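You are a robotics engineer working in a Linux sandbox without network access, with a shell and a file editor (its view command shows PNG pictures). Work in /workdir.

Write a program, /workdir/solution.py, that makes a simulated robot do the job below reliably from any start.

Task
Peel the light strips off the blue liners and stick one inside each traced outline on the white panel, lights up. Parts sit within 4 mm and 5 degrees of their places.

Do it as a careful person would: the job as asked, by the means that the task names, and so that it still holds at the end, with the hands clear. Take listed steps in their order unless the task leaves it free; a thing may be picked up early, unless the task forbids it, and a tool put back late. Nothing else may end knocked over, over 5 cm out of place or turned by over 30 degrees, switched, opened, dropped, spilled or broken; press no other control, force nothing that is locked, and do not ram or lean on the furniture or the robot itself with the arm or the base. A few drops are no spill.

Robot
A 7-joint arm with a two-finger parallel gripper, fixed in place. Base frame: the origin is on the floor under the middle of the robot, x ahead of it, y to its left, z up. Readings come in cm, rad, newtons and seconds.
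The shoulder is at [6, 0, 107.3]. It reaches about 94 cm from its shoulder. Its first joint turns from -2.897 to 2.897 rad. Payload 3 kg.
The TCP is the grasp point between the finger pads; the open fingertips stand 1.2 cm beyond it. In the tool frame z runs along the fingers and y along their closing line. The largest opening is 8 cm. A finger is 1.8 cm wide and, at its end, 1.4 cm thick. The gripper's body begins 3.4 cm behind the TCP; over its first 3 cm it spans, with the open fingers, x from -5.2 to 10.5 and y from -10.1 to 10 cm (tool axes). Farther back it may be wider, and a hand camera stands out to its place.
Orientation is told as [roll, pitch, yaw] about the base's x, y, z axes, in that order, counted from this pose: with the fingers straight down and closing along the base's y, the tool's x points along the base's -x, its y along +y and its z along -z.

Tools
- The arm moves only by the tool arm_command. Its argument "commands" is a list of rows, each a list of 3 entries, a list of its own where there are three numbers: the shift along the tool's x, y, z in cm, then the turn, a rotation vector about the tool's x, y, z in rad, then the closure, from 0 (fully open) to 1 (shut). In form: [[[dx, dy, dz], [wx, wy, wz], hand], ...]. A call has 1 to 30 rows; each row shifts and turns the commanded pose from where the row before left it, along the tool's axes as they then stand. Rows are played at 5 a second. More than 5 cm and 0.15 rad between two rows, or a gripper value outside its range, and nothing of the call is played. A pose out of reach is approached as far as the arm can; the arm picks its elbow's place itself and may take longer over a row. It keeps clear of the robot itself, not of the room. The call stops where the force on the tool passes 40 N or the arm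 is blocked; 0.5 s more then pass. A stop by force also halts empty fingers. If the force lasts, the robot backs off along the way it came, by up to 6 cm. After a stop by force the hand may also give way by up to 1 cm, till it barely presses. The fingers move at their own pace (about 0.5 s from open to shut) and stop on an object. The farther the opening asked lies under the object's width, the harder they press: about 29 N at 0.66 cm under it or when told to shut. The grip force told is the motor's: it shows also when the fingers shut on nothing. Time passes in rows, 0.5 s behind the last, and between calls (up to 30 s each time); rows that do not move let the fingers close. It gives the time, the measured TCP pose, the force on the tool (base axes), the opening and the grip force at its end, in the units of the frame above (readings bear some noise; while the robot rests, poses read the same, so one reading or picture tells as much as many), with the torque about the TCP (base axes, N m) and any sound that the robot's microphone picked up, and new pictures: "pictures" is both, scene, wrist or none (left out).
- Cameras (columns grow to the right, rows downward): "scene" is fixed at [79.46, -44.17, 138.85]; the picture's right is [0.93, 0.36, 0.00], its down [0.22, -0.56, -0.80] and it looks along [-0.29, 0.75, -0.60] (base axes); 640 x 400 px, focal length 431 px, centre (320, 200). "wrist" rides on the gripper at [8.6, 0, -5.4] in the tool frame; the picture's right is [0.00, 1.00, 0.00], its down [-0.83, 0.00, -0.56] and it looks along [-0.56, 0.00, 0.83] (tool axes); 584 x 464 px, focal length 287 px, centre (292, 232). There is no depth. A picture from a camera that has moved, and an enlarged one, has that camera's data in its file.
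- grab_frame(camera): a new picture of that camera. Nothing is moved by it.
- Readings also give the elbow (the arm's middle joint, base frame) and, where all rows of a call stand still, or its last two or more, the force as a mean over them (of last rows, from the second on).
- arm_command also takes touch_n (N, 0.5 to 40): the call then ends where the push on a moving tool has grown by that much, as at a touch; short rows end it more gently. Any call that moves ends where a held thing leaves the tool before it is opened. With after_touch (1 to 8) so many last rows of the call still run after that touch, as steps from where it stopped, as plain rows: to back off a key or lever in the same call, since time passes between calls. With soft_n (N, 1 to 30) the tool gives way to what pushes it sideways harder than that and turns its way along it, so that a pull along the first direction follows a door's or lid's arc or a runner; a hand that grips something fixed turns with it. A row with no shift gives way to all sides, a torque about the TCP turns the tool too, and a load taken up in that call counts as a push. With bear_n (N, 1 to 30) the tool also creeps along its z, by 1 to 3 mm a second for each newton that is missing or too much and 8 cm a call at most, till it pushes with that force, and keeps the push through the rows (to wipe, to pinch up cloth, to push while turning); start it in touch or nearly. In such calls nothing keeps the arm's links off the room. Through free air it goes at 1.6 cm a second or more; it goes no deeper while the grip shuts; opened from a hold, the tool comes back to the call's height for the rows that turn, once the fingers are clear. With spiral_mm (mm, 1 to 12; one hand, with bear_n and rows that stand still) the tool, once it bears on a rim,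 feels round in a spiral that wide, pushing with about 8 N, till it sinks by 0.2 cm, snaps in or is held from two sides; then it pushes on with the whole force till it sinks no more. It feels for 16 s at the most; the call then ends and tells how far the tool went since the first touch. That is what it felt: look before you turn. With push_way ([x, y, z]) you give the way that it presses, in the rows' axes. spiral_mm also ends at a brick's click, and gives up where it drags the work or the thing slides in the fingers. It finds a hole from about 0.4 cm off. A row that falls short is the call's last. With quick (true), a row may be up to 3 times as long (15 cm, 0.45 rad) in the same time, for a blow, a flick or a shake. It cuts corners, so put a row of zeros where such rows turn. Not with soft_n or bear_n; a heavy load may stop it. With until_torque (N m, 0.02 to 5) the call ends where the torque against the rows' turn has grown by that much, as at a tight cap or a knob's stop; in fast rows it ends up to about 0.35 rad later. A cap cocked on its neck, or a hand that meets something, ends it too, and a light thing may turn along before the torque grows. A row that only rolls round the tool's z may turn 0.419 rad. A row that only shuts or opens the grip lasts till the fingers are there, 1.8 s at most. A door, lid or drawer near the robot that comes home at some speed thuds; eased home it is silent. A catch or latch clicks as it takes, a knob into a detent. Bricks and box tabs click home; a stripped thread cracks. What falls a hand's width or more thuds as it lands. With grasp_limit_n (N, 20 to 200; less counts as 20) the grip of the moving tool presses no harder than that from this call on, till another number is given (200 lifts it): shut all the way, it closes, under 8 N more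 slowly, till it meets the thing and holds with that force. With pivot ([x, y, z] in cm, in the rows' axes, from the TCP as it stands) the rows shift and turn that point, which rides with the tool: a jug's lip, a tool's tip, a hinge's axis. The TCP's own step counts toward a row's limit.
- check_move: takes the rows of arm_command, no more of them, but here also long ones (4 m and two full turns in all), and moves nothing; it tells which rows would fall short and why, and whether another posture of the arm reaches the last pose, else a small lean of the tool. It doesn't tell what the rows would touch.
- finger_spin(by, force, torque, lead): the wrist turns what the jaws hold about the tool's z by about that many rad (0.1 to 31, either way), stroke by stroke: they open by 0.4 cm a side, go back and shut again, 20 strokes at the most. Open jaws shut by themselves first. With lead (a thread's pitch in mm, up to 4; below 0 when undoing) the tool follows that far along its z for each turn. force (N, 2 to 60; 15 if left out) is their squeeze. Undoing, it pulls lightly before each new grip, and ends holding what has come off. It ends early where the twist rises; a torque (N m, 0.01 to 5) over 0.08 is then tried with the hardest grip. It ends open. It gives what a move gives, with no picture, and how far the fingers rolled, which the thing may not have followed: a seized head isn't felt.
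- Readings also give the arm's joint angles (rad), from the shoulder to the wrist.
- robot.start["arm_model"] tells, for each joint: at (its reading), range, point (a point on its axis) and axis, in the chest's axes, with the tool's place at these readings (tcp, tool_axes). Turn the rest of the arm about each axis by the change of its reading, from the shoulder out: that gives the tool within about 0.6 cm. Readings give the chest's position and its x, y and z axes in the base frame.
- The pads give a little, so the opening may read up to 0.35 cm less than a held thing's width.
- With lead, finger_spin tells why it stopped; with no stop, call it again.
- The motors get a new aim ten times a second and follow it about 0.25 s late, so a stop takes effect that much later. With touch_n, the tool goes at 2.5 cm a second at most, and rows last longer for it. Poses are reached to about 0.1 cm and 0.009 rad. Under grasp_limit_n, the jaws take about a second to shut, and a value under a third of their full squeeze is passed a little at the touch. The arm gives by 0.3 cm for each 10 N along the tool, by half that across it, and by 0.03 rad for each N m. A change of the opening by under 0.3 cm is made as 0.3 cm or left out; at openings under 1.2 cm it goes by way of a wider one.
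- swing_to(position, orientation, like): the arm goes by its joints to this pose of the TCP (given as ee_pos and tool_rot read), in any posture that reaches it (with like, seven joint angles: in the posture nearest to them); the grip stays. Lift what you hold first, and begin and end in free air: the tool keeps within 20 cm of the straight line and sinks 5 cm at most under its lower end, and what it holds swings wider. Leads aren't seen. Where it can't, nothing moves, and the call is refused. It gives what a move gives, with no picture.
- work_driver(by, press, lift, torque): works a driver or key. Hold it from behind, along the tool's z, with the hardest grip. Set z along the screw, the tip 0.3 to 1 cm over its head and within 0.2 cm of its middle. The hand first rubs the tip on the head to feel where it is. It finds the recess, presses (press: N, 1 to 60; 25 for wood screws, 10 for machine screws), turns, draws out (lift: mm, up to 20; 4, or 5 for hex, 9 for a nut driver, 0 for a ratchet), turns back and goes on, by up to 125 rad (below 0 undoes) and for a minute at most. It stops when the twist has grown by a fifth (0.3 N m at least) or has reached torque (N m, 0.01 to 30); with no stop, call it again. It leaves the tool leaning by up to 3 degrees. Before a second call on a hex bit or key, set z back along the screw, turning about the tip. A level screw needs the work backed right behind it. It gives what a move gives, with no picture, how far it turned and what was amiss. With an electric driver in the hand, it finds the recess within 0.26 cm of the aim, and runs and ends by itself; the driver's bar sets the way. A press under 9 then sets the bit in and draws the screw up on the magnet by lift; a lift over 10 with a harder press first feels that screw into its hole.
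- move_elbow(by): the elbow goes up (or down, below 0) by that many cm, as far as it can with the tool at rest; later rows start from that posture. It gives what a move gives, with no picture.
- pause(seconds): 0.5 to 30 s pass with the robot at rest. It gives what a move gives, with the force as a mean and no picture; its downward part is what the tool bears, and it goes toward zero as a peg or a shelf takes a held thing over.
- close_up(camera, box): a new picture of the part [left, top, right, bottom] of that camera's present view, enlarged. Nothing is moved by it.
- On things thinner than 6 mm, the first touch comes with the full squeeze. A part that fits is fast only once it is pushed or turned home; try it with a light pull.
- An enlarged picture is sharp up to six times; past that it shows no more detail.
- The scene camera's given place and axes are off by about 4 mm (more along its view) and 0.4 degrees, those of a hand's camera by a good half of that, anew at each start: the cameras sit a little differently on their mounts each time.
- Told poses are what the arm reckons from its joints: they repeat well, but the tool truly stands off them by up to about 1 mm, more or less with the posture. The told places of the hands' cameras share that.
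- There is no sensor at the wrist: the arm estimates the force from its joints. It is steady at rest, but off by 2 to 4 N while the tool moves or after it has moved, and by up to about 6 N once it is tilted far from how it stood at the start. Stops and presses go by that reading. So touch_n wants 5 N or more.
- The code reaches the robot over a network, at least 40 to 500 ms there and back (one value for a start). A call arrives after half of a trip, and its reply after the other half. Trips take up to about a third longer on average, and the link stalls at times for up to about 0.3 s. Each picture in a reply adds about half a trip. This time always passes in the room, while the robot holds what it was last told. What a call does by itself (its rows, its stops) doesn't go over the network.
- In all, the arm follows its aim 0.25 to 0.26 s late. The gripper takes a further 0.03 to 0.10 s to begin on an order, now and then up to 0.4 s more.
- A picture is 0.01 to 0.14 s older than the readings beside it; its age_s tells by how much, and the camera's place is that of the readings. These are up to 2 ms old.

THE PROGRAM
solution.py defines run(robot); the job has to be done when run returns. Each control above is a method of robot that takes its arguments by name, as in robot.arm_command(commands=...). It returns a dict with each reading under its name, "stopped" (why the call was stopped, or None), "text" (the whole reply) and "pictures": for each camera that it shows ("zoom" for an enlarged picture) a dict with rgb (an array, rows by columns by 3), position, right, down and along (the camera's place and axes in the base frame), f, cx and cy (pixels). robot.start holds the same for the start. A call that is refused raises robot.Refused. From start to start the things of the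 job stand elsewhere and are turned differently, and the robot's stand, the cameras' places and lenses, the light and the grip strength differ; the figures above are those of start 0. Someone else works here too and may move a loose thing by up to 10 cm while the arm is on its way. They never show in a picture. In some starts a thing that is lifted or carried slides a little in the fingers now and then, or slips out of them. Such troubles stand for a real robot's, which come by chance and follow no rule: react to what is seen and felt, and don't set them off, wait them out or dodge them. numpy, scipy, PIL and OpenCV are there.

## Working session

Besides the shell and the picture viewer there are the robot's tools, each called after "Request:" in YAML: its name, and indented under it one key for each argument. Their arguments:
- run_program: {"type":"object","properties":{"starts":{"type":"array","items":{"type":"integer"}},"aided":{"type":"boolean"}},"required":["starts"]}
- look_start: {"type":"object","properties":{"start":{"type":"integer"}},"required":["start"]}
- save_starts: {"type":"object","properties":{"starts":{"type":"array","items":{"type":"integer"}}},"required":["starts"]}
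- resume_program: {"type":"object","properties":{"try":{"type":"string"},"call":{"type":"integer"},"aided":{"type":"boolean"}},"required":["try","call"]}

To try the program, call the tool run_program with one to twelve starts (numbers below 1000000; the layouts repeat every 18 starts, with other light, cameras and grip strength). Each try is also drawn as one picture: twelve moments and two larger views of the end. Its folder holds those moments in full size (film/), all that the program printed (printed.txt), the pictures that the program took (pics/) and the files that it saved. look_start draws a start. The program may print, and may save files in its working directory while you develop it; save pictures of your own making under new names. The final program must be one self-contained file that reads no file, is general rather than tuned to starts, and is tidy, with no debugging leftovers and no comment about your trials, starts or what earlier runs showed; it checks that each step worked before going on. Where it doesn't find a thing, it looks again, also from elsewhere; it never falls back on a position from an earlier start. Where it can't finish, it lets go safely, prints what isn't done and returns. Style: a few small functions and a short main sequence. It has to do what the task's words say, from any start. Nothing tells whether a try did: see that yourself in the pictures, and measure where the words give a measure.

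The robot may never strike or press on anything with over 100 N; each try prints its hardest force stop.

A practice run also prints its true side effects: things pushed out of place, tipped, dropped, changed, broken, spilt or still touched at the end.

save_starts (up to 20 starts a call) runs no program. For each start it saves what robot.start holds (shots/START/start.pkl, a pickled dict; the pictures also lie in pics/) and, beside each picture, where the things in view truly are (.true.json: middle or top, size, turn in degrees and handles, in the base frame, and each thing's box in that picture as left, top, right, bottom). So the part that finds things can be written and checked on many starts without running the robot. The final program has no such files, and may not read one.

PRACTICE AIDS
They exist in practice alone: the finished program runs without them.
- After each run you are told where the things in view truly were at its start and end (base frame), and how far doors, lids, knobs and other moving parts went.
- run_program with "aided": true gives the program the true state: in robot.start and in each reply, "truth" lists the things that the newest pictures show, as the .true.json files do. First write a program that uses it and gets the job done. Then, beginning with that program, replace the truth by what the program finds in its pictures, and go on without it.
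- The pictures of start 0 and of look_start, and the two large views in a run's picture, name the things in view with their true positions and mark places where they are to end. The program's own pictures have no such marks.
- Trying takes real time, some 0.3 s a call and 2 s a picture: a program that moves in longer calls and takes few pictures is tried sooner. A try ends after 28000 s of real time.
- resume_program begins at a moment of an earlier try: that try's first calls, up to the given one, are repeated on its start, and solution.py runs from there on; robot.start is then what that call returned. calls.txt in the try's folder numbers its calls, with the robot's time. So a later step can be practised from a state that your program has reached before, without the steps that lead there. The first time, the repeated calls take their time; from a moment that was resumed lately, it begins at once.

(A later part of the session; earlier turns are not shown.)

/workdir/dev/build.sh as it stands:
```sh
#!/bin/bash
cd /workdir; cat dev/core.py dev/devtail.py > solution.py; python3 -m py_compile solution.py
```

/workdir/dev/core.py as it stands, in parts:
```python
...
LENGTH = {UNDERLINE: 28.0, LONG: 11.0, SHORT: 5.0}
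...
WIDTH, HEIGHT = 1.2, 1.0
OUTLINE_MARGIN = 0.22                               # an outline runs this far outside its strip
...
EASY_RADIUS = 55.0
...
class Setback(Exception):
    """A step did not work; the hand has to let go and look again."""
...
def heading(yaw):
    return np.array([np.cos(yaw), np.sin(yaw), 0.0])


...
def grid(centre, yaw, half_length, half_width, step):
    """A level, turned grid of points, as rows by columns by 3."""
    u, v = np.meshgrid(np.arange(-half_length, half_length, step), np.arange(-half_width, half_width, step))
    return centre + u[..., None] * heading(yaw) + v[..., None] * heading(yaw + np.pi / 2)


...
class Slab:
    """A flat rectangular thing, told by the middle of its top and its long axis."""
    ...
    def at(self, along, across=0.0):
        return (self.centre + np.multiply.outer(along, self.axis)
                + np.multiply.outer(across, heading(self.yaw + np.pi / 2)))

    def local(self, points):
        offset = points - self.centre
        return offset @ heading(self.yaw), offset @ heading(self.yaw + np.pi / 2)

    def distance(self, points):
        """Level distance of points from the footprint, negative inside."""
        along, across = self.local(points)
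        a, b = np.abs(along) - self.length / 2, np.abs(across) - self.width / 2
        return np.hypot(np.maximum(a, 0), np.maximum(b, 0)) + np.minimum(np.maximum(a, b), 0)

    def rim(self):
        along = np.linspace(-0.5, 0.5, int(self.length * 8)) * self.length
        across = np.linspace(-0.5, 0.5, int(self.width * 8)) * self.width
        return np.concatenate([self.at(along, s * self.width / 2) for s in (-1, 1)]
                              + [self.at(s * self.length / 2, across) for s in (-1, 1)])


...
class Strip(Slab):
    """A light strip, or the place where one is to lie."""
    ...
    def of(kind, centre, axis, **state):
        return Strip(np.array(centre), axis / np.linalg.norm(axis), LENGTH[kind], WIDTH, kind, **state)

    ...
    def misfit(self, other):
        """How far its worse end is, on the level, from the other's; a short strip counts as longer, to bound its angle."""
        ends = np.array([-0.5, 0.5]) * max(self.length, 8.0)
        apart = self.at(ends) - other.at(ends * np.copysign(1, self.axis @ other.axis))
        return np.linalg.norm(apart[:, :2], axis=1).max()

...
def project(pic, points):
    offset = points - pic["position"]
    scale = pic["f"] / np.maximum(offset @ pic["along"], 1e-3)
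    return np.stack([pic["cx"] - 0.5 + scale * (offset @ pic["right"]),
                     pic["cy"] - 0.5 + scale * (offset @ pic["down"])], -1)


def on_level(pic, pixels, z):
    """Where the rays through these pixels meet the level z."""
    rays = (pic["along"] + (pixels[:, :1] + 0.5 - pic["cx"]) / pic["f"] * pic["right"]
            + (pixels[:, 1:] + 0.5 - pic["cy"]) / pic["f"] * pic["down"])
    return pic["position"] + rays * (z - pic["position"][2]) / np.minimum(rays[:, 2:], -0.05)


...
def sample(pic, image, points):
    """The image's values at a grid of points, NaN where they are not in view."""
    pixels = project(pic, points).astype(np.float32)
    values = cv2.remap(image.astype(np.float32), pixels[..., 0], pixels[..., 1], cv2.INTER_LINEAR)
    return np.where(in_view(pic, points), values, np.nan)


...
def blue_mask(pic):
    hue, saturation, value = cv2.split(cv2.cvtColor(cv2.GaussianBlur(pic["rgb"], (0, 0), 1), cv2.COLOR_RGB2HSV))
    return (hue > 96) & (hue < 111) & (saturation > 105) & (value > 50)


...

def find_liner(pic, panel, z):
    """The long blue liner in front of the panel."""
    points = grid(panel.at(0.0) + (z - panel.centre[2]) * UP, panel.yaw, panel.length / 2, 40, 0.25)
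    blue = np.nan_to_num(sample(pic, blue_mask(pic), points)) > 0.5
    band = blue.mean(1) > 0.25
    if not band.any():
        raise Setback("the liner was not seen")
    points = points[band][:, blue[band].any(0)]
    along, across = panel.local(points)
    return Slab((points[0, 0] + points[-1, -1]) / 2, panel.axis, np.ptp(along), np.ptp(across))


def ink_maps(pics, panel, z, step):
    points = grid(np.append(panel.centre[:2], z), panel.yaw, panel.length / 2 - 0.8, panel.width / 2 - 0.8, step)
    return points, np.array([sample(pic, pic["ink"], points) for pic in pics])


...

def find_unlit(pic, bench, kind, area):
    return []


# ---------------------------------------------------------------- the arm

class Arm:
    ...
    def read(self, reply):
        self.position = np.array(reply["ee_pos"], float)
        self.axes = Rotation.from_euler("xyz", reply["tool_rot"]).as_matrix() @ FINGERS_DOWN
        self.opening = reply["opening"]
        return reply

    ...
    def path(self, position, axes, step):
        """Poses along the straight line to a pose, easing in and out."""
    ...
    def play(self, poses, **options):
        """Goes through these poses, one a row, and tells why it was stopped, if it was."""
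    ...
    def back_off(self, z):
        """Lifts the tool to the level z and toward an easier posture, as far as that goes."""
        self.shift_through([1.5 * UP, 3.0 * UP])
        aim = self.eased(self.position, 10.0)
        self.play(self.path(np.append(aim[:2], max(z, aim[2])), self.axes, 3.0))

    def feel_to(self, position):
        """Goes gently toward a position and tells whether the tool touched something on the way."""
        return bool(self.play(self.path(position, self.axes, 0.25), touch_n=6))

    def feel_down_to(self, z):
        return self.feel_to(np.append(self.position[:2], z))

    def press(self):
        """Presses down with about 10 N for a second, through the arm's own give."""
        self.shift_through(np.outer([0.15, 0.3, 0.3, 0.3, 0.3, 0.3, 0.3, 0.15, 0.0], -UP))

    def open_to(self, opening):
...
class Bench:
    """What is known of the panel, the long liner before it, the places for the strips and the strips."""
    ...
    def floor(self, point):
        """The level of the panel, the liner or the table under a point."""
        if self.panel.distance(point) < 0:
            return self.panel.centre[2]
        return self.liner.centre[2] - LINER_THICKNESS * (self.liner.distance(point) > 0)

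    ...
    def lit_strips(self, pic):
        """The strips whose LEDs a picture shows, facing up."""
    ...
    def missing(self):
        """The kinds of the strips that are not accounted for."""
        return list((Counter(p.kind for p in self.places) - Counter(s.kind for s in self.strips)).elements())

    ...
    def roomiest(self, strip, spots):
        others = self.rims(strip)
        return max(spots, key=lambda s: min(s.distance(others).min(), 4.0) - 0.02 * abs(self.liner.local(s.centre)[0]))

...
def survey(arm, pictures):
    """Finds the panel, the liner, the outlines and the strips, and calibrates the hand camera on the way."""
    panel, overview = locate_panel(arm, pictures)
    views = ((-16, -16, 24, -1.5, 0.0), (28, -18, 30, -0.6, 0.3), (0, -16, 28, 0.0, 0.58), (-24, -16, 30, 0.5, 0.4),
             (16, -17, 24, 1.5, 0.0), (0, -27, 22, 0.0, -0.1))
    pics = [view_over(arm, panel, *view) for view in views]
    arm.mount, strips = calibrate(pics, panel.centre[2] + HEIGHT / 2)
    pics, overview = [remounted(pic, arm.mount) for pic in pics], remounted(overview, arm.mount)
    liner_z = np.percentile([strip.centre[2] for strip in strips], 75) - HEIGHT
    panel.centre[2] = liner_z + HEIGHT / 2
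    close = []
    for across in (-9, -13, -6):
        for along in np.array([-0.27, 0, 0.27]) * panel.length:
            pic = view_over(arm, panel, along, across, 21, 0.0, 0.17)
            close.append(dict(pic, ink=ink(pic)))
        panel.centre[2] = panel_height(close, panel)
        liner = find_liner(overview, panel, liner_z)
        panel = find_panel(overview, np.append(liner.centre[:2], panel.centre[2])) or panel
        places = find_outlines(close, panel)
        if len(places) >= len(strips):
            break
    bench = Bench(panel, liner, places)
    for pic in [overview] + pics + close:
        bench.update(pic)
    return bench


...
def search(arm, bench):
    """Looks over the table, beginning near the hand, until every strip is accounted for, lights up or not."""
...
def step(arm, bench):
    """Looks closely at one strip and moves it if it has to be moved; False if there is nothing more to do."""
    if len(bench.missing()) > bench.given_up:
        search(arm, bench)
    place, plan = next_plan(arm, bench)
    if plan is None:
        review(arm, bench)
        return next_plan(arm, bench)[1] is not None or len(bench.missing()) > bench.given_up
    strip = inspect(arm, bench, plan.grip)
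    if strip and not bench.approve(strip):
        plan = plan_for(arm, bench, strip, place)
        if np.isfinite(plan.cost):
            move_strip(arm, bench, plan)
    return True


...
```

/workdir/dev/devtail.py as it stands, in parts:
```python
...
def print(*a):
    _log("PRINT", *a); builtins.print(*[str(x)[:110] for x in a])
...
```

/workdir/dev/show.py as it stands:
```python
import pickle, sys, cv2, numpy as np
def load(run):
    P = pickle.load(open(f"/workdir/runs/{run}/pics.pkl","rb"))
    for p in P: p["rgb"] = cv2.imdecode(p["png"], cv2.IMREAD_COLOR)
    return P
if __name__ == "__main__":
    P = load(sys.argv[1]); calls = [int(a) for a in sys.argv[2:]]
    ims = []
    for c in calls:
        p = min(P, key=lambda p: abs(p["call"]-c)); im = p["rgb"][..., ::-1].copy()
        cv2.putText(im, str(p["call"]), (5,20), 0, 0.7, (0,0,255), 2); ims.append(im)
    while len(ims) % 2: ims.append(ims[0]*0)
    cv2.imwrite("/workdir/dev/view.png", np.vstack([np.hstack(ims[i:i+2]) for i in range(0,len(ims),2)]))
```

View /workdir/runs/018_start1/film.png

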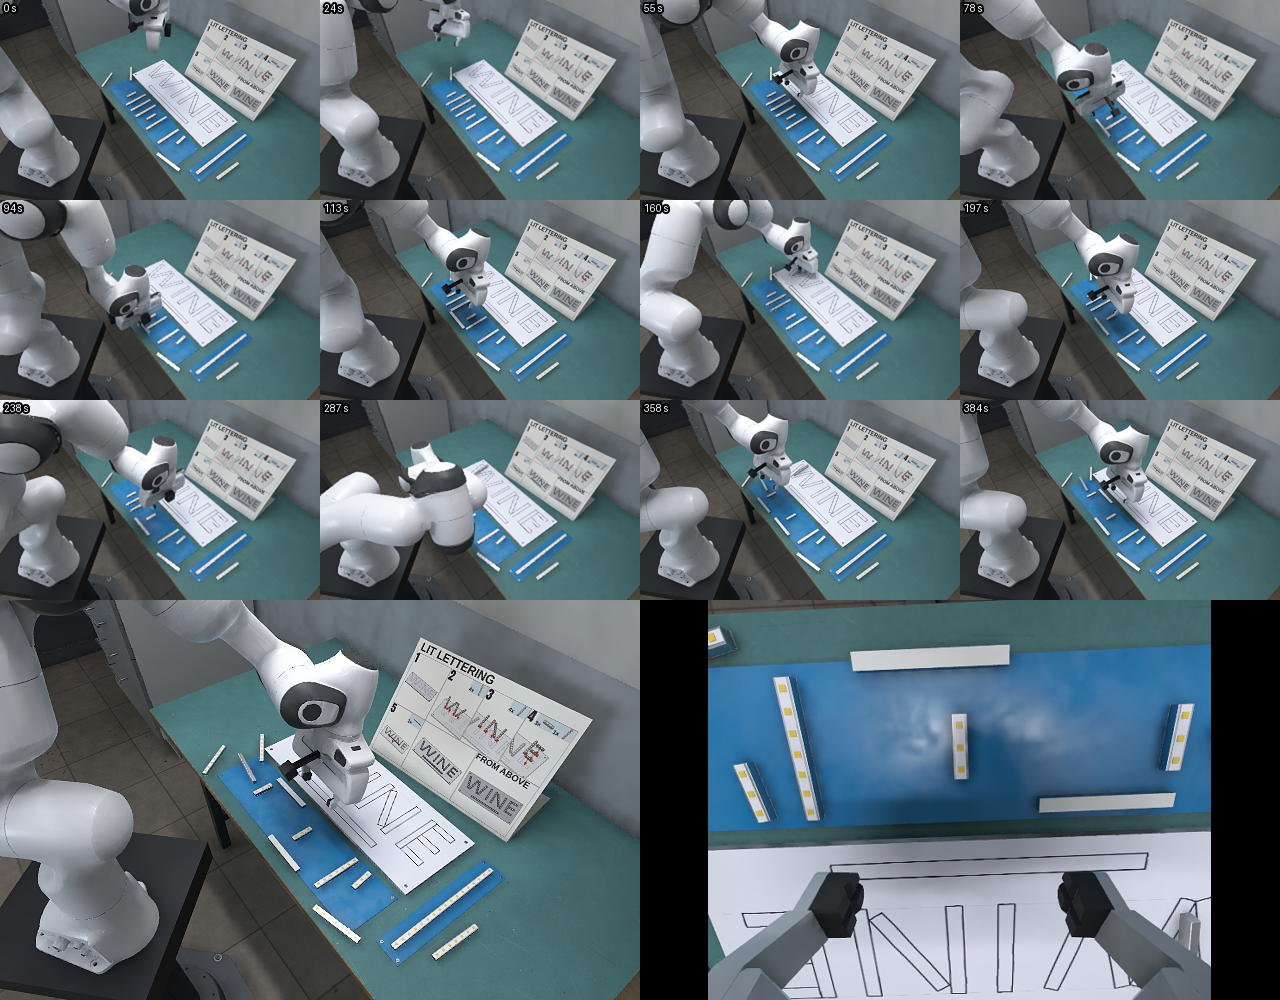

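```bash
cd /workdir && grep "SURVEY" runs/018_start25/log.txt | cut -c1-200; awk -F'[][ ]' '$2>=47 && $2<=54 || $2>=67 && $2<=74 || $2>=88 && $2<=95' runs/018_start25/log.txt | sed 's/ q \[[^]]*\]//' | cut -c1-170; echo; awk -F'[][ ]' '$2>=152 && $2<=158' runs/018_start1/log.txt | cut -c1-420; awk -F'[][ ]' '$2>=173 && $2<=180' runs/018_start1/log.txt | sed 's/ q \[[^]]*\]//' | cut -c1-170
```

```text
[34 56s] SURVEY cpu 8 mount [-0.04  0.06  0.13] [-0.09 -0.1  -0.02] panel [59.08 51.44 74.87] -45.0 54.1 21.1 liner [44.14 36.38 74.21] 53.0 7.5 13 13
[47 82s]   cmd 1 [40.8, 33.03, 77.29] [-0.002, -0.003, -0.787] F [1.9, 0.5, -0.2] op 1.12 
[48 85s]   cmd 8 [40.76, 33.08, 75.79] [-0.002, -0.005, -0.787] F [0.5, 0.3, 0.6] op 1.12 
[49 86s]   cmd 1 [40.76, 33.08, 75.8] [-0.002, -0.005, -0.787] F [0.5, 0.5, 0.8] op 2.61 
[50 88s]   cmd 10 [41.33, 33.65, 75.81] [-0.002, -0.005, -0.787] F [2.1, 0.5, 0.0] op 2.61 stopped in row 7: the force on the tool changed by as much as was asked; the co
[51 92s]   cmd 13 [42.39, 34.68, 76.72] [-0.002, -0.003, -0.787] F [1.1, 2.5, 3.4] op 2.61 
[51 92s] ROLLED
[52 94s]   cmd 5 [42.3, 34.67, 86.68] [-0.002, -0.005, -0.787] F [1.0, 0.5, -0.3] op 2.61 
[53 95s]   cmd 1 [42.32, 34.68, 86.68] [-0.002, -0.005, -0.787] F [0.9, 0.7, -0.4] op 7.99 
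[54 100s]   cmd 17 [44.96, 37.1, 87.25] [-0.002, 0.297, 0.77] F [2.1, -0.3, 1.2] op 7.99 
[67 118s]   cmd 1 [40.76, 33.03, 77.31] [0.0, -0.002, -0.789] F [0.3, 0.6, 1.0] op 1.12 
[68 121s]   cmd 8 [40.75, 33.02, 75.78] [0.0, -0.002, -0.789] F [0.6, 2.6, 0.6] op 1.12 
[69 122s]   cmd 1 [40.77, 33.01, 75.8] [0.0, -0.002, -0.789] F [0.6, 2.5, 0.6] op 2.61 
[70 124s]   cmd 11 [41.37, 33.57, 75.8] [0.0, -0.002, -0.789] F [1.9, 0.9, 0.7] op 2.61 stopped in row 7: the force on the tool changed by as much as was asked; the comma
[71 128s]   cmd 13 [42.46, 34.68, 76.69] [0.0, -0.002, -0.789] F [0.0, 0.4, 4.0] op 2.61 
[71 128s] ROLLED
[72 130s]   cmd 5 [42.32, 34.61, 86.67] [0.0, -0.002, -0.789] F [2.4, 0.7, 1.0] op 2.61 
[73 131s]   cmd 1 [42.34, 34.62, 86.68] [0.0, -0.002, -0.789] F [2.3, 0.8, 1.4] op 7.99 
[74 135s]   cmd 17 [44.89, 37.09, 87.23] [-0.003, 0.297, 0.772] F [0.4, 1.5, -0.1] op 7.99 
[88 154s]   cmd 1 [40.75, 33.03, 77.34] [-0.002, -0.003, -0.785] F [1.3, 2.2, -0.7] op 1.09 
[89 157s]   cmd 8 [40.79, 33.0, 75.82] [-0.002, -0.002, -0.785] F [1.1, 0.1, 0.4] op 1.09 
[90 158s]   cmd 1 [40.78, 33.0, 75.83] [-0.002, -0.002, -0.785] F [1.2, 0.0, 0.7] op 2.57 
[91 161s]   cmd 11 [41.58, 33.78, 75.8] [-0.009, -0.002, -0.785] F [0.4, -1.1, 1.2] op 2.61 stopped in row 9: the force on the tool changed by as much as was asked; the c
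[92 164s]   cmd 13 [42.55, 34.85, 76.67] [-0.009, -0.002, -0.785] F [1.6, 0.6, 1.3] op 2.57 
[92 164s] ROLLED
[93 166s]   cmd 5 [42.51, 34.75, 86.72] [-0.007, -0.002, -0.785] F [1.9, 1.2, -2.1] op 2.57 
[94 168s]   cmd 1 [42.54, 34.76, 86.73] [-0.007, -0.002, -0.785] F [1.8, 1.1, -1.7] op 7.99 
[95 172s]   cmd 17 [44.93, 37.21, 87.16] [-0.002, 0.299, 0.777] F [1.5, -0.4, 1.5] op 7.99 

[152 226s] SCRAMBLE 7 2 7[33.9  20.5  75.25] yaw -45.0 slope 0.0 tilt 180
[153 228s]   cmd 1 [37.37, 23.55, 87.21] [-0.003, 0.303, 0.709] F [-0.3, 0.4, -1.8] op 2.4 q [2.438, -0.281, -1.824, 2.525, -0.38, 0.895, 0.23] 
[154 232s]   cmd 17 [34.04, 20.56, 78.31] [-0.007, 0.002, -0.74] F [1.5, 1.2, -1.2] op 2.4 q [2.857, -0.314, -2.457, 2.768, -0.979, 0.239, 2.082] 
[155 233s]   cmd 1 [34.04, 20.54, 78.3] [-0.009, 0.002, -0.747] F [1.9, 0.8, -1.2] op 2.4 q [2.859, -0.314, -2.457, 2.768, -0.977, 0.241, 2.089] 
[156 233s]   cmd 1 [34.09, 20.43, 78.31] [-0.016, 0.007, -0.757] F [1.1, 0.2, -0.7] op 2.4 q [2.843, -0.316, -2.443, 2.768, -0.953, 0.248, 2.072] 
[156 233s] SCRAMBLE setback the arm did not reach its aim
[157 234s]   cmd 2 [34.05, 20.46, 81.36] [-0.016, 0.007, -0.757] F [0.7, 1.6, -0.1] op 2.4 q [2.539, -0.204, -2.082, 2.829, -0.67, 0.288, 1.857] 
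[158 236s]   cmd 5 [42.11, 26.32, 85.0] [-0.017, 0.007, -0.756] F [-0.2, 1.0, -1.2] op 2.4 q [2.613, -0.346, -2.07, 2.532, -0.611, 0.541, 1.82] 
[173 256s]   cmd 1 [22.39, 30.34, 77.38] [-0.002, 0.003, 2.36] F [0.8, 1.9, -0.4] op 1.12 
[174 258s]   cmd 8 [22.45, 30.32, 76.58] [-0.002, 0.003, 2.36] F [2.1, 1.5, -2.0] op 1.12 stopped in row 7: the force on the tool changed by as much as was asked; the com
[175 259s]   cmd 1 [22.45, 30.32, 76.57] [0.0, 0.003, 2.36] F [1.8, 1.3, -1.7] op 2.62 
[176 260s]   cmd 11 [22.47, 30.34, 76.56] [-0.002, 0.003, 2.36] F [1.3, 2.2, -0.1] op 2.59 stopped in row 2: the force on the tool changed by as much as was asked; the co
[177 263s]   cmd 13 [23.44, 31.38, 77.31] [0.0, 0.003, 2.36] F [-0.5, 0.4, -1.5] op 2.62 
[177 263s] ROLLED
[178 264s]   cmd 5 [23.44, 31.38, 86.93] [0.0, 0.003, 2.36] F [0.7, 0.1, -0.5] op 2.62 
[179 266s]   cmd 1 [23.42, 31.35, 86.94] [0.0, 0.003, 2.36] F [0.7, 0.2, -0.6] op 7.97 
[180 270s]   cmd 16 [26.09, 34.85, 87.27] [-0.005, 0.293, 0.922] F [-0.1, 0.5, -2.5] op 7.97 
```

```bash
cd /workdir && python3 - <<'E'
import re,glob,numpy as np
for f in sorted(glob.glob('runs/01[78]_*/log.txt')):
    Q=np.array([eval(m) for m in re.findall(r' q (\[[^]]*\])',open(f).read())])
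    print(f, Q.min(0).round(2), Q.max(0).round(2), (np.abs(Q[:,2])>1.0).mean().round(2))
E
python3 dev/show.py 018_start25 2 5 8 12
```

```text
runs/017_start0/log.txt [-0.12 -0.12 -0.46  0.86 -0.44  0.05 -1.78] [1.4  1.28 0.66 2.56 0.57 1.74 1.52] 0.0
runs/017_start16/log.txt [ 0.12 -0.28 -0.35  0.85 -0.62  0.26 -3.33] [1.22 1.41 0.61 2.48 0.28 1.9  1.54] 0.0
runs/017_start2/log.txt [-0.31 -0.37 -0.38  1.34 -0.55  0.12 -1.78] [1.09 1.03 0.61 2.74 0.18 1.73 1.61] 0.0
runs/017_start9/log.txt [-0.18 -0.55 -0.33  0.88 -0.78  0.18 -1.68] [1.06 1.27 0.65 2.61 0.06 1.81 1.74] 0.0
runs/018_start1/log.txt [-0.13 -1.3  -2.46  1.72 -1.71 -0.03 -1.94] [2.86 0.78 0.75 2.91 1.26 1.62 2.09] 0.24
runs/018_start19/log.txt [-0.56 -0.3  -0.28  1.74 -1.21 -0.02 -1.7 ] [1.09 0.76 1.72 2.91 0.52 1.62 1.66] 0.04
runs/018_start25/log.txt [ 0.13 -0.42 -0.4   0.98 -0.34  0.24 -1.57] [1.11 0.99 0.52 2.44 0.39 1.88 1.65] 0.0
```

View /workdir/dev/view.png

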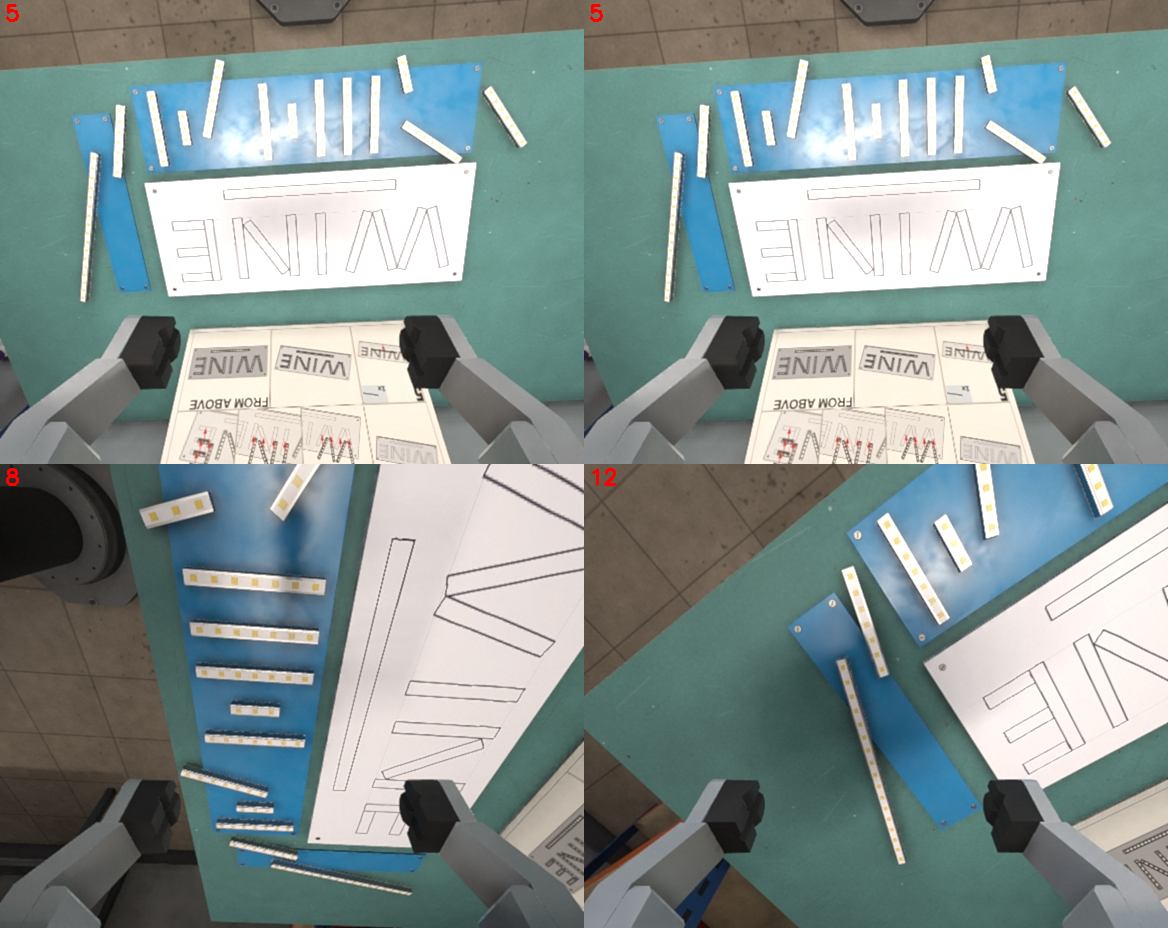

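```bash
cd /workdir && awk -F'[][ ]' '$2>=95 && $2<=154' runs/018_start1/log.txt | grep cmd | sed 's/ F \[[^]]*\] op [0-9.]*//' | cut -c1-140 | awk 'NR%2==0'
```

```text
[98 148s]   cmd 17 [31.0, 23.28, 78.01] [0.002, -0.002, 2.361] q [0.695, 0.209, 0.035, 2.866, -0.072, 0.07, -1.562] 
[100 150s]   cmd 7 [31.0, 23.25, 75.84] [-0.004, 0.004, 2.351] q [0.74, 0.305, -0.012, 2.845, -0.091, -0.012, -1.532] 
[102 152s]   cmd 2 [30.99, 23.27, 78.93] [-0.004, 0.004, 2.351] q [0.702, 0.169, 0.028, 2.878, -0.084, 0.093, -1.539] 
[104 157s]   cmd 1 [36.93, 57.15, 78.05] [0.002, 0.002, 0.942] q [1.248, 0.744, -0.182, 1.787, 0.211, 0.632, 0.0] 
[106 160s]   cmd 10 [36.92, 57.18, 76.53] [0.002, 0.004, 0.942] q [1.239, 0.777, -0.171, 1.775, 0.213, 0.613, -0.002] stopped in row 9: the 
[108 162s]   cmd 5 [36.82, 57.11, 86.97] [-0.005, 0.005, 0.943] q [1.262, 0.569, -0.202, 1.819, 0.148, 0.777, 0.042] 
[110 166s]   cmd 9 [43.66, 26.16, 87.19] [0.003, 0.296, 0.695] q [1.004, 0.232, -0.386, 2.32, 0.084, 0.904, -0.143] 
[116 170s]   cmd 4 [39.93, 23.3, 77.93] [0.002, -0.002, 0.782] q [0.904, 0.319, -0.223, 2.644, 0.375, 0.197, -0.457] 
[118 173s]   cmd 7 [40.06, 23.23, 75.8] [0.002, 0.0, 0.789] q [0.84, 0.393, -0.152, 2.618, 0.421, 0.148, -0.506] 
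[120 175s]   cmd 2 [40.0, 23.21, 78.91] [-0.001, 0.005, 0.791] q [0.937, 0.288, -0.265, 2.651, 0.326, 0.229, -0.428] 
[122 180s]   cmd 1 [32.99, 19.64, 77.36] [0.002, 0.007, -0.786] q [1.18, 0.272, -0.33, 2.81, 0.922, 0.117, 0.73] 
[124 183s]   cmd 1 [33.05, 19.71, 75.79] [0.002, 0.007, -0.786] q [1.079, 0.339, -0.211, 2.766, 1.052, 0.087, 0.613] 
[126 188s]   cmd 13 [34.89, 21.5, 76.72] [0.0, 0.005, -0.786] q [1.187, 0.332, -0.347, 2.731, 0.883, 0.15, 0.764] 
[128 191s]   cmd 1 [34.81, 21.53, 86.78] [0.002, 0.005, -0.786] q [1.485, -0.175, -0.929, 2.847, -0.333, 0.422, 1.656] 
[134 198s]   cmd 1 [37.42, 23.57, 87.24] [-0.002, 0.302, 0.712] q [1.693, 0.124, -1.028, 2.538, 0.115, 0.846, -0.15] 
[136 203s]   cmd 1 [33.91, 20.52, 77.22] [-0.005, 0.003, -0.784] q [1.501, 0.358, -0.614, 2.742, 1.096, 0.232, 0.613] 
[138 206s]   cmd 1 [33.89, 20.56, 75.83] [-0.005, 0.003, -0.784] q [1.464, 0.417, -0.56, 2.705, 1.223, 0.236, 0.513] 
[140 208s]   cmd 1 [33.0, 19.67, 78.95] [-0.003, 0.003, -0.784] q [1.607, 0.267, -0.74, 2.817, 0.967, 0.223, 0.714] 
[142 211s]   cmd 8 [32.99, 19.71, 75.85] [-0.002, 0.003, -0.784] q [1.429, 0.394, -0.517, 2.733, 1.265, 0.204, 0.469] 
[144 214s]   cmd 11 [33.93, 20.59, 75.81] [-0.002, 0.003, -0.784] q [1.435, 0.412, -0.532, 2.705, 1.216, 0.222, 0.515] stopped in row 9: the
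[146 219s]   cmd 5 [34.83, 21.5, 86.8] [0.007, 0.007, -0.789] q [2.688, 0.269, -1.911, 2.829, 0.602, 0.471, 1.004] 
[148 225s]   cmd 17 [37.38, 23.55, 87.21] [-0.003, 0.304, 0.712] q [2.44, -0.283, -1.824, 2.525, -0.382, 0.895, 0.229] 
[154 232s]   cmd 17 [34.04, 20.56, 78.31] [-0.007, 0.002, -0.74] q [2.857, -0.314, -2.457, 2.768, -0.979, 0.239, 2.082] 
```

```bash
cd /workdir && python3 - <<'E'
s=open('dev/core.py').read()

# liner from all views
old=s[s.index("def find_liner("):s.index("def ink_maps(")]
new='''def find_liner(pics, panel, z):
    """The long blue liner in front of the panel; it takes several views, since it glares."""
    points = grid(np.append(panel.centre[:2], z), panel.yaw, panel.length / 2, 40, 0.25)
    votes = np.array([sample(pic, blue_mask(pic), points) for pic in pics])
    blue = np.nansum(votes, 0) > 0.4 * np.isfinite(votes).sum(0)
    band = blue.mean(1) > 0.3
    if not band.any():
        raise Setback("the liner was not seen")
    points = points[band][:, blue[band].any(0)]
    along, across = panel.local(points)
    return Slab((points[0, 0] + points[-1, -1]) / 2, panel.axis, np.ptp(along), np.ptp(across))


'''
s=s.replace(old,new)
s=s.replace("liner = find_liner(overview, panel, liner_z)","liner = find_liner([overview] + pics, panel, liner_z)")

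# feel_to with confirmation
old=s[s.index("    def feel_to(self"):s.index("    def feel_down_to(")]
new='''    def feel_to(self, position):
        """Goes gently toward a position and tells whether the tool touched something; a true touch comes twice."""
        for _ in range(4):
            before = self.position
            if not self.play(self.path(position, self.axes, 0.25), touch_n=6):
                return False
            if np.linalg.norm(self.position - before) < 0.15:
                break
        return True

'''
s=s.replace(old,new)

# posture
s=s.replace("""        self.opening = reply["opening"]
""","""        self.opening, self.joints = reply["opening"], reply["joint angles"]
""")
s=s.replace('''    def feel_to(self''','''    def straighten(self, z):
        """Swings the elbow back, with the tool at the level z, if it has wandered sideways."""
        if abs(self.joints[2]) > 1.0:
            self.back_off(z)
            bearing = self.bearing(self.position)
            self.read(self.robot.swing_to(position=self.position.tolist(), orientation=[0.0, 0.0, float(bearing)],
                                          like=[float(bearing), 0.0, 0.0, 2.2, 0.0, 0.9, 0.0]))

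    def feel_to(self''',1)
s=s.replace("""    if len(bench.missing()) > bench.given_up:
        search(arm, bench)
    place""","""    arm.straighten(bench.panel.centre[2] + 30)
    if len(bench.missing()) > bench.given_up:
        search(arm, bench)
    place""")
s=s.replace("""min(s.distance(others).min(), 4.0) - 0.02 * abs(self.liner.local(s.centre)[0]))""","""min(s.distance(others).min(), 4.0) - 0.05 * abs(np.hypot(*s.centre[:2]) - EASY_RADIUS))""")

old=s[s.index("def find_unlit("):s.index("# ---------------------------------------------------------------- the arm")]
new='''def plain_patches(pic):
    """The pixels of each evenly coloured, pale patch, cut out at several strengths of edge."""
    colours = np.log(cv2.GaussianBlur(pic["rgb"].astype(np.float32), (0, 0), 0.7) + 20)
    edges = cv2.morphologyEx(colours, cv2.MORPH_GRADIENT, cv2.getStructuringElement(cv2.MORPH_CROSS, (3, 3))).max(2)
    for strength in (0.025, 0.035, 0.05, 0.07, 0.1, 0.14, 0.2):
        _, labels, boxes, _ = cv2.connectedComponentsWithStats((edges < strength).astype(np.uint8), connectivity=4)
        for label, (x, y, w, h, area) in enumerate(boxes[1:], 1):
            if 100 < area < 15000:
                patch = np.pad(labels[y:y + h, x:x + w] == label, 1).astype(np.uint8)
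                if np.ptp(colours[y:y + h, x:x + w][patch[1:-1, 1:-1] > 0].mean(0)) < 0.35:
                    yield np.argwhere(cv2.dilate(patch, np.ones((3, 3))))[:, ::-1] + [x - 1, y - 1]


def find_unlit(pic, bench, kind, area):
    """Strips of this kind in the area that show their back or a side, the best match first."""
    found = []
    for pixels in plain_patches(pic):
        middle = on_level(pic, pixels.mean(0)[None], bench.panel.centre[2])[0]
        top = bench.floor(middle) + HEIGHT
        points = on_level(pic, pixels, top)
        (x, y), sides, angle = cv2.minAreaRect(points[:, :2].astype(np.float32))
        strip = Strip.of(kind, [x, y, top], heading(np.radians(angle + 90 * (sides[0] < sides[1]))), lit=False,
                         seen_from=np.linalg.norm(middle - pic["position"]))
        error = max(abs(max(sides) - strip.length) / (0.3 + 0.05 * strip.length), abs(min(sides) - 1.1) / 0.4)
        if error < 1 and area.distance(strip.centre) < 0:
            flat = on_level(pic, pixels, bench.panel.centre[2])
            drawn = any(np.mean(p.distance(flat) < OUTLINE_MARGIN + 0.1) > 0.9 for p in bench.places)
            known = any(np.median(s.distance(points)) < 0.8 for s in bench.strips)
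            if not drawn and not known:
                found.append((error, strip))
    return [strip for _, strip in sorted(found, key=lambda f: f[0])]


'''
s=s.replace(old,new)
open('dev/core.py','w').write(s)
E
cat > dev/unlittest.py <<'E'
import sys, time, re, pickle; sys.path.insert(0,'/workdir/dev')
from core import *
from show import load
np.set_printoptions(suppress=True, precision=1, linewidth=200)
def bench_of(run):
    L = open(f'/workdir/runs/{run}/log.txt').read()
    m = re.search(r'panel \[([^]]*)\] (\S+) (\S+) (\S+) liner \[([^]]*)\] (\S+) (\S+)', L)
    v = lambda s: np.array(s.split(), float)
    pan = Slab(v(m[1]), heading(np.radians(float(m[2]))), float(m[3]), float(m[4]))
    liner = Slab(np.append(pan.at(0,-18.4)[:2], v(m[5])[2]), pan.axis, 53.3, 13)
    places = [Strip.of(k, c, heading(y)) for k, c, y in pickle.load(open(f'/workdir/runs/{run}/places.pkl','rb'))]
    return Bench(pan, liner, places)
if __name__ == "__main__":
    ims = []
    for a in sys.argv[1:]:
        run, _, calls = a.partition(':'); P = load(run); b = bench_of(run)
        if calls: P = [min(P, key=lambda p: abs(p['call']-int(c))) for c in calls.split(',')]
        for p in P:
            if p['call'] < 36: continue
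            b.strips = list(b.lit_strips(p)); t0 = time.time(); out = []
            im = p['rgb'][..., ::-1].copy()
            for kind in LENGTH:
                F = find_unlit(p, b, kind, Slab(b.panel.at(0,-10), b.panel.axis, 100, 46)); U = []
                for s in F:
                    if all(s.misfit(u) > 1 for u in U):
                        U.append(s); out.append(f"{kind}{s.centre[:2]}x{sum(s.misfit(f)<1 for f in F)}")
                        for q in project(p, s.rim()): cv2.circle(im, tuple(int(x) for x in q+0.5), 0, (0,0,255), 1)
            if not calls: print(run, p['call'], *out)
            cv2.putText(im, f"{run} {p['call']}", (5,20), 0, 0.6, (0,0,255), 2); ims.append(im)
    if len(ims) <= 9:
        n = 2 if len(ims) <= 4 else 3
        while len(ims) % n: ims.append(ims[0]*0)
        cv2.imwrite("/workdir/dev/view.png", np.vstack([np.hstack(ims[i:i+n]) for i in range(0,len(ims),n)]))
E
time python3 dev/unlittest.py 018_start1 018_start19 018_start25
```

```text
018_start1 37 3[37.  26.3]x1 3[52.6 28.8]x1
018_start1 56 7[34.6 19.8]x3 3[53.8 17.7]x1 3[36.8 17.6]x1
018_start1 75 7[31.1 23.5]x4 3[50.5 22.2]x1 3[34.6 40.1]x1 3[25.2 18.5]x1
018_start1 94 7[31.  23.3]x3 3[50.4 22.5]x1 3[30.8 43. ]x1 3[34.5 40.4]x1 3[38.9  7.2]x1 3[33.1 21.2]x1
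018_start1 112 7[40.4  8.8]x1 3[44.7 39.7]x1 3[58.3 21. ]x1 3[41.8  6.9]x3 3[41.2 41.7]x1 3[38.  21.3]x2
018_start1 131 3[53.  18.6]x1 3[43.7 15.2]x1
018_start1 150 7[33.9 20.5]x3 3[52.9 18.5]x1 3[34.7 38.7]x1 3[27.4 16.2]x1
018_start1 163 7[33.9 20.5]x7 7[27.9 34.9]x1 3[29.5 50.9]x1
018_start1 182 3[20.1 50.5]x2 3[20.3 32.1]x2 3[24.3 28.4]x1
018_start1 203 7[18.2 36. ]x5 3[13.3 54.9]x1 3[33.7 54.1]x2 3[45.  46.9]x2 3[36.4 39.8]x1
018_start1 221 7[19.4 44.8]x6 3[25.3 53.4]x1 3[16.7 32.3]x3
018_start1 240 7[19.4 44.8]x7 7[23.2 31. ]x3 3[20.  50.3]x1
018_start1 258 7[32.1 38.1]x7 7[33.9 20.5]x7 7[37.9 11.5]x1 3[55.4 24.9]x1
018_start19 37 17[32.5 40.5]x1 3[52.8 20.2]x1 3[50.5 32.3]x1
018_start19 56 7[28.  35.2]x1 7[10.1 46.7]x1 7[18.2 36. ]x6 3[43.7 46.1]x5 3[29.9 42.4]x1 3[14.  29.2]x1
018_start19 75 17[32.1 40.7]x1 7[18.3 36.2]x7 7[10.1 46.7]x2 7[28.  35.2]x1 7[28.9 43.7]x1 3[44.1 46.4]x2
018_start19 94 17[32.1 40.7]x1 7[10.1 46.7]x2 7[28.  35.2]x1 7[28.3 44.3]x1 7[37.1 35.3]x1 3[43.7 46.2]x6 3[10.  45.9]x1 3[14.4 28.8]x1
018_start19 112 7[52.6 39.2]x2 3[44.8  7.6]x1 3[41.7  6.6]x1 3[34.1 38.7]x1 3[53.8 38.8]x1
018_start19 131 7[28.1 35. ]x1 7[31.  32.1]x2 7[33.9 20.4]x1 7[30.7 42.2]x1 3[28.8 43.5]x1 3[32.3 39.9]x1 3[56.5 16.2]x1 3[34.4 53. ]x2 3[35.9 18.4]x1
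018_start19 149 7[49.2 29.4]x2 3[47.3 35.8]x1
018_start19 168 7[28.1 35.1]x1 7[48.5 28.7]x2 7[30.6 42.2]x2 7[49.1 29.6]x1 3[26.2 33.1]x1 3[47.5 25.2]x1 3[51.1 27.5]x1 3[36.  18.3]x2 3[47.4 29.3]x1
018_start19 187 7[31.1 23.5]x3 7[45.8 17.4]x1 7[48.4 28.8]x1 7[49.  29.6]x1 7[26.9 45.8]x1 3[51.  16.4]x1 3[14. 32.]x1 3[24.7 18.7]x1 3[43.9 15.6]x1
018_start19 205 7[21.3 53. ]x1 7[27.  45.8]x1 3[16.4 32.5]x1
018_start25 37 7[53.2 26. ]x1 7[40.5 53.5]x1 3[44.2 58. ]x1 3[62.9 39.5]x2
018_start25 56 7[48.6 45.2]x1 7[38.5 45.5]x1 3[61.1 33.2]x1 3[39.1 54.6]x1
018_start25 76 7[48.6 45.1]x1 7[38.5 45.4]x1 3[61.  33.3]x1
018_start25 97 7[41.6 33.9]x2 7[38.4 45.5]x1 3[41.5 53.1]x1 3[61.  33.4]x1 3[39.  54.4]x1
018_start25 115 17[50.1 44.1]x1 3[54.6 50.3]x1 3[50.4 66.7]x6 3[51.4 52. ]x1 3[52.3 17.4]x2
018_start25 134 7[41.5 42.6]x1 7[43.8 31.9]x3 3[38.2 45.1]x1 3[63.1 30.6]x1 3[47.7 48.2]x1
018_start25 153 7[43.8 31.8]x2 7[41.5 42.5]x1 3[47.6 48.1]x1
018_start25 171 7[50.3 50.7]x1 7[50.9 51.6]x1 3[40.5 61. ]x1 3[59.9 43.2]x1 3[58.2 46.5]x1
real	0m16.877s
user	0m17.109s
sys	0m0.475s
```

```bash
cd /workdir && python3 dev/unlittest.py 018_start1:112,131,221 018_start19:112,149,168,205 018_start25:115,171
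```

```text
(no output)
```

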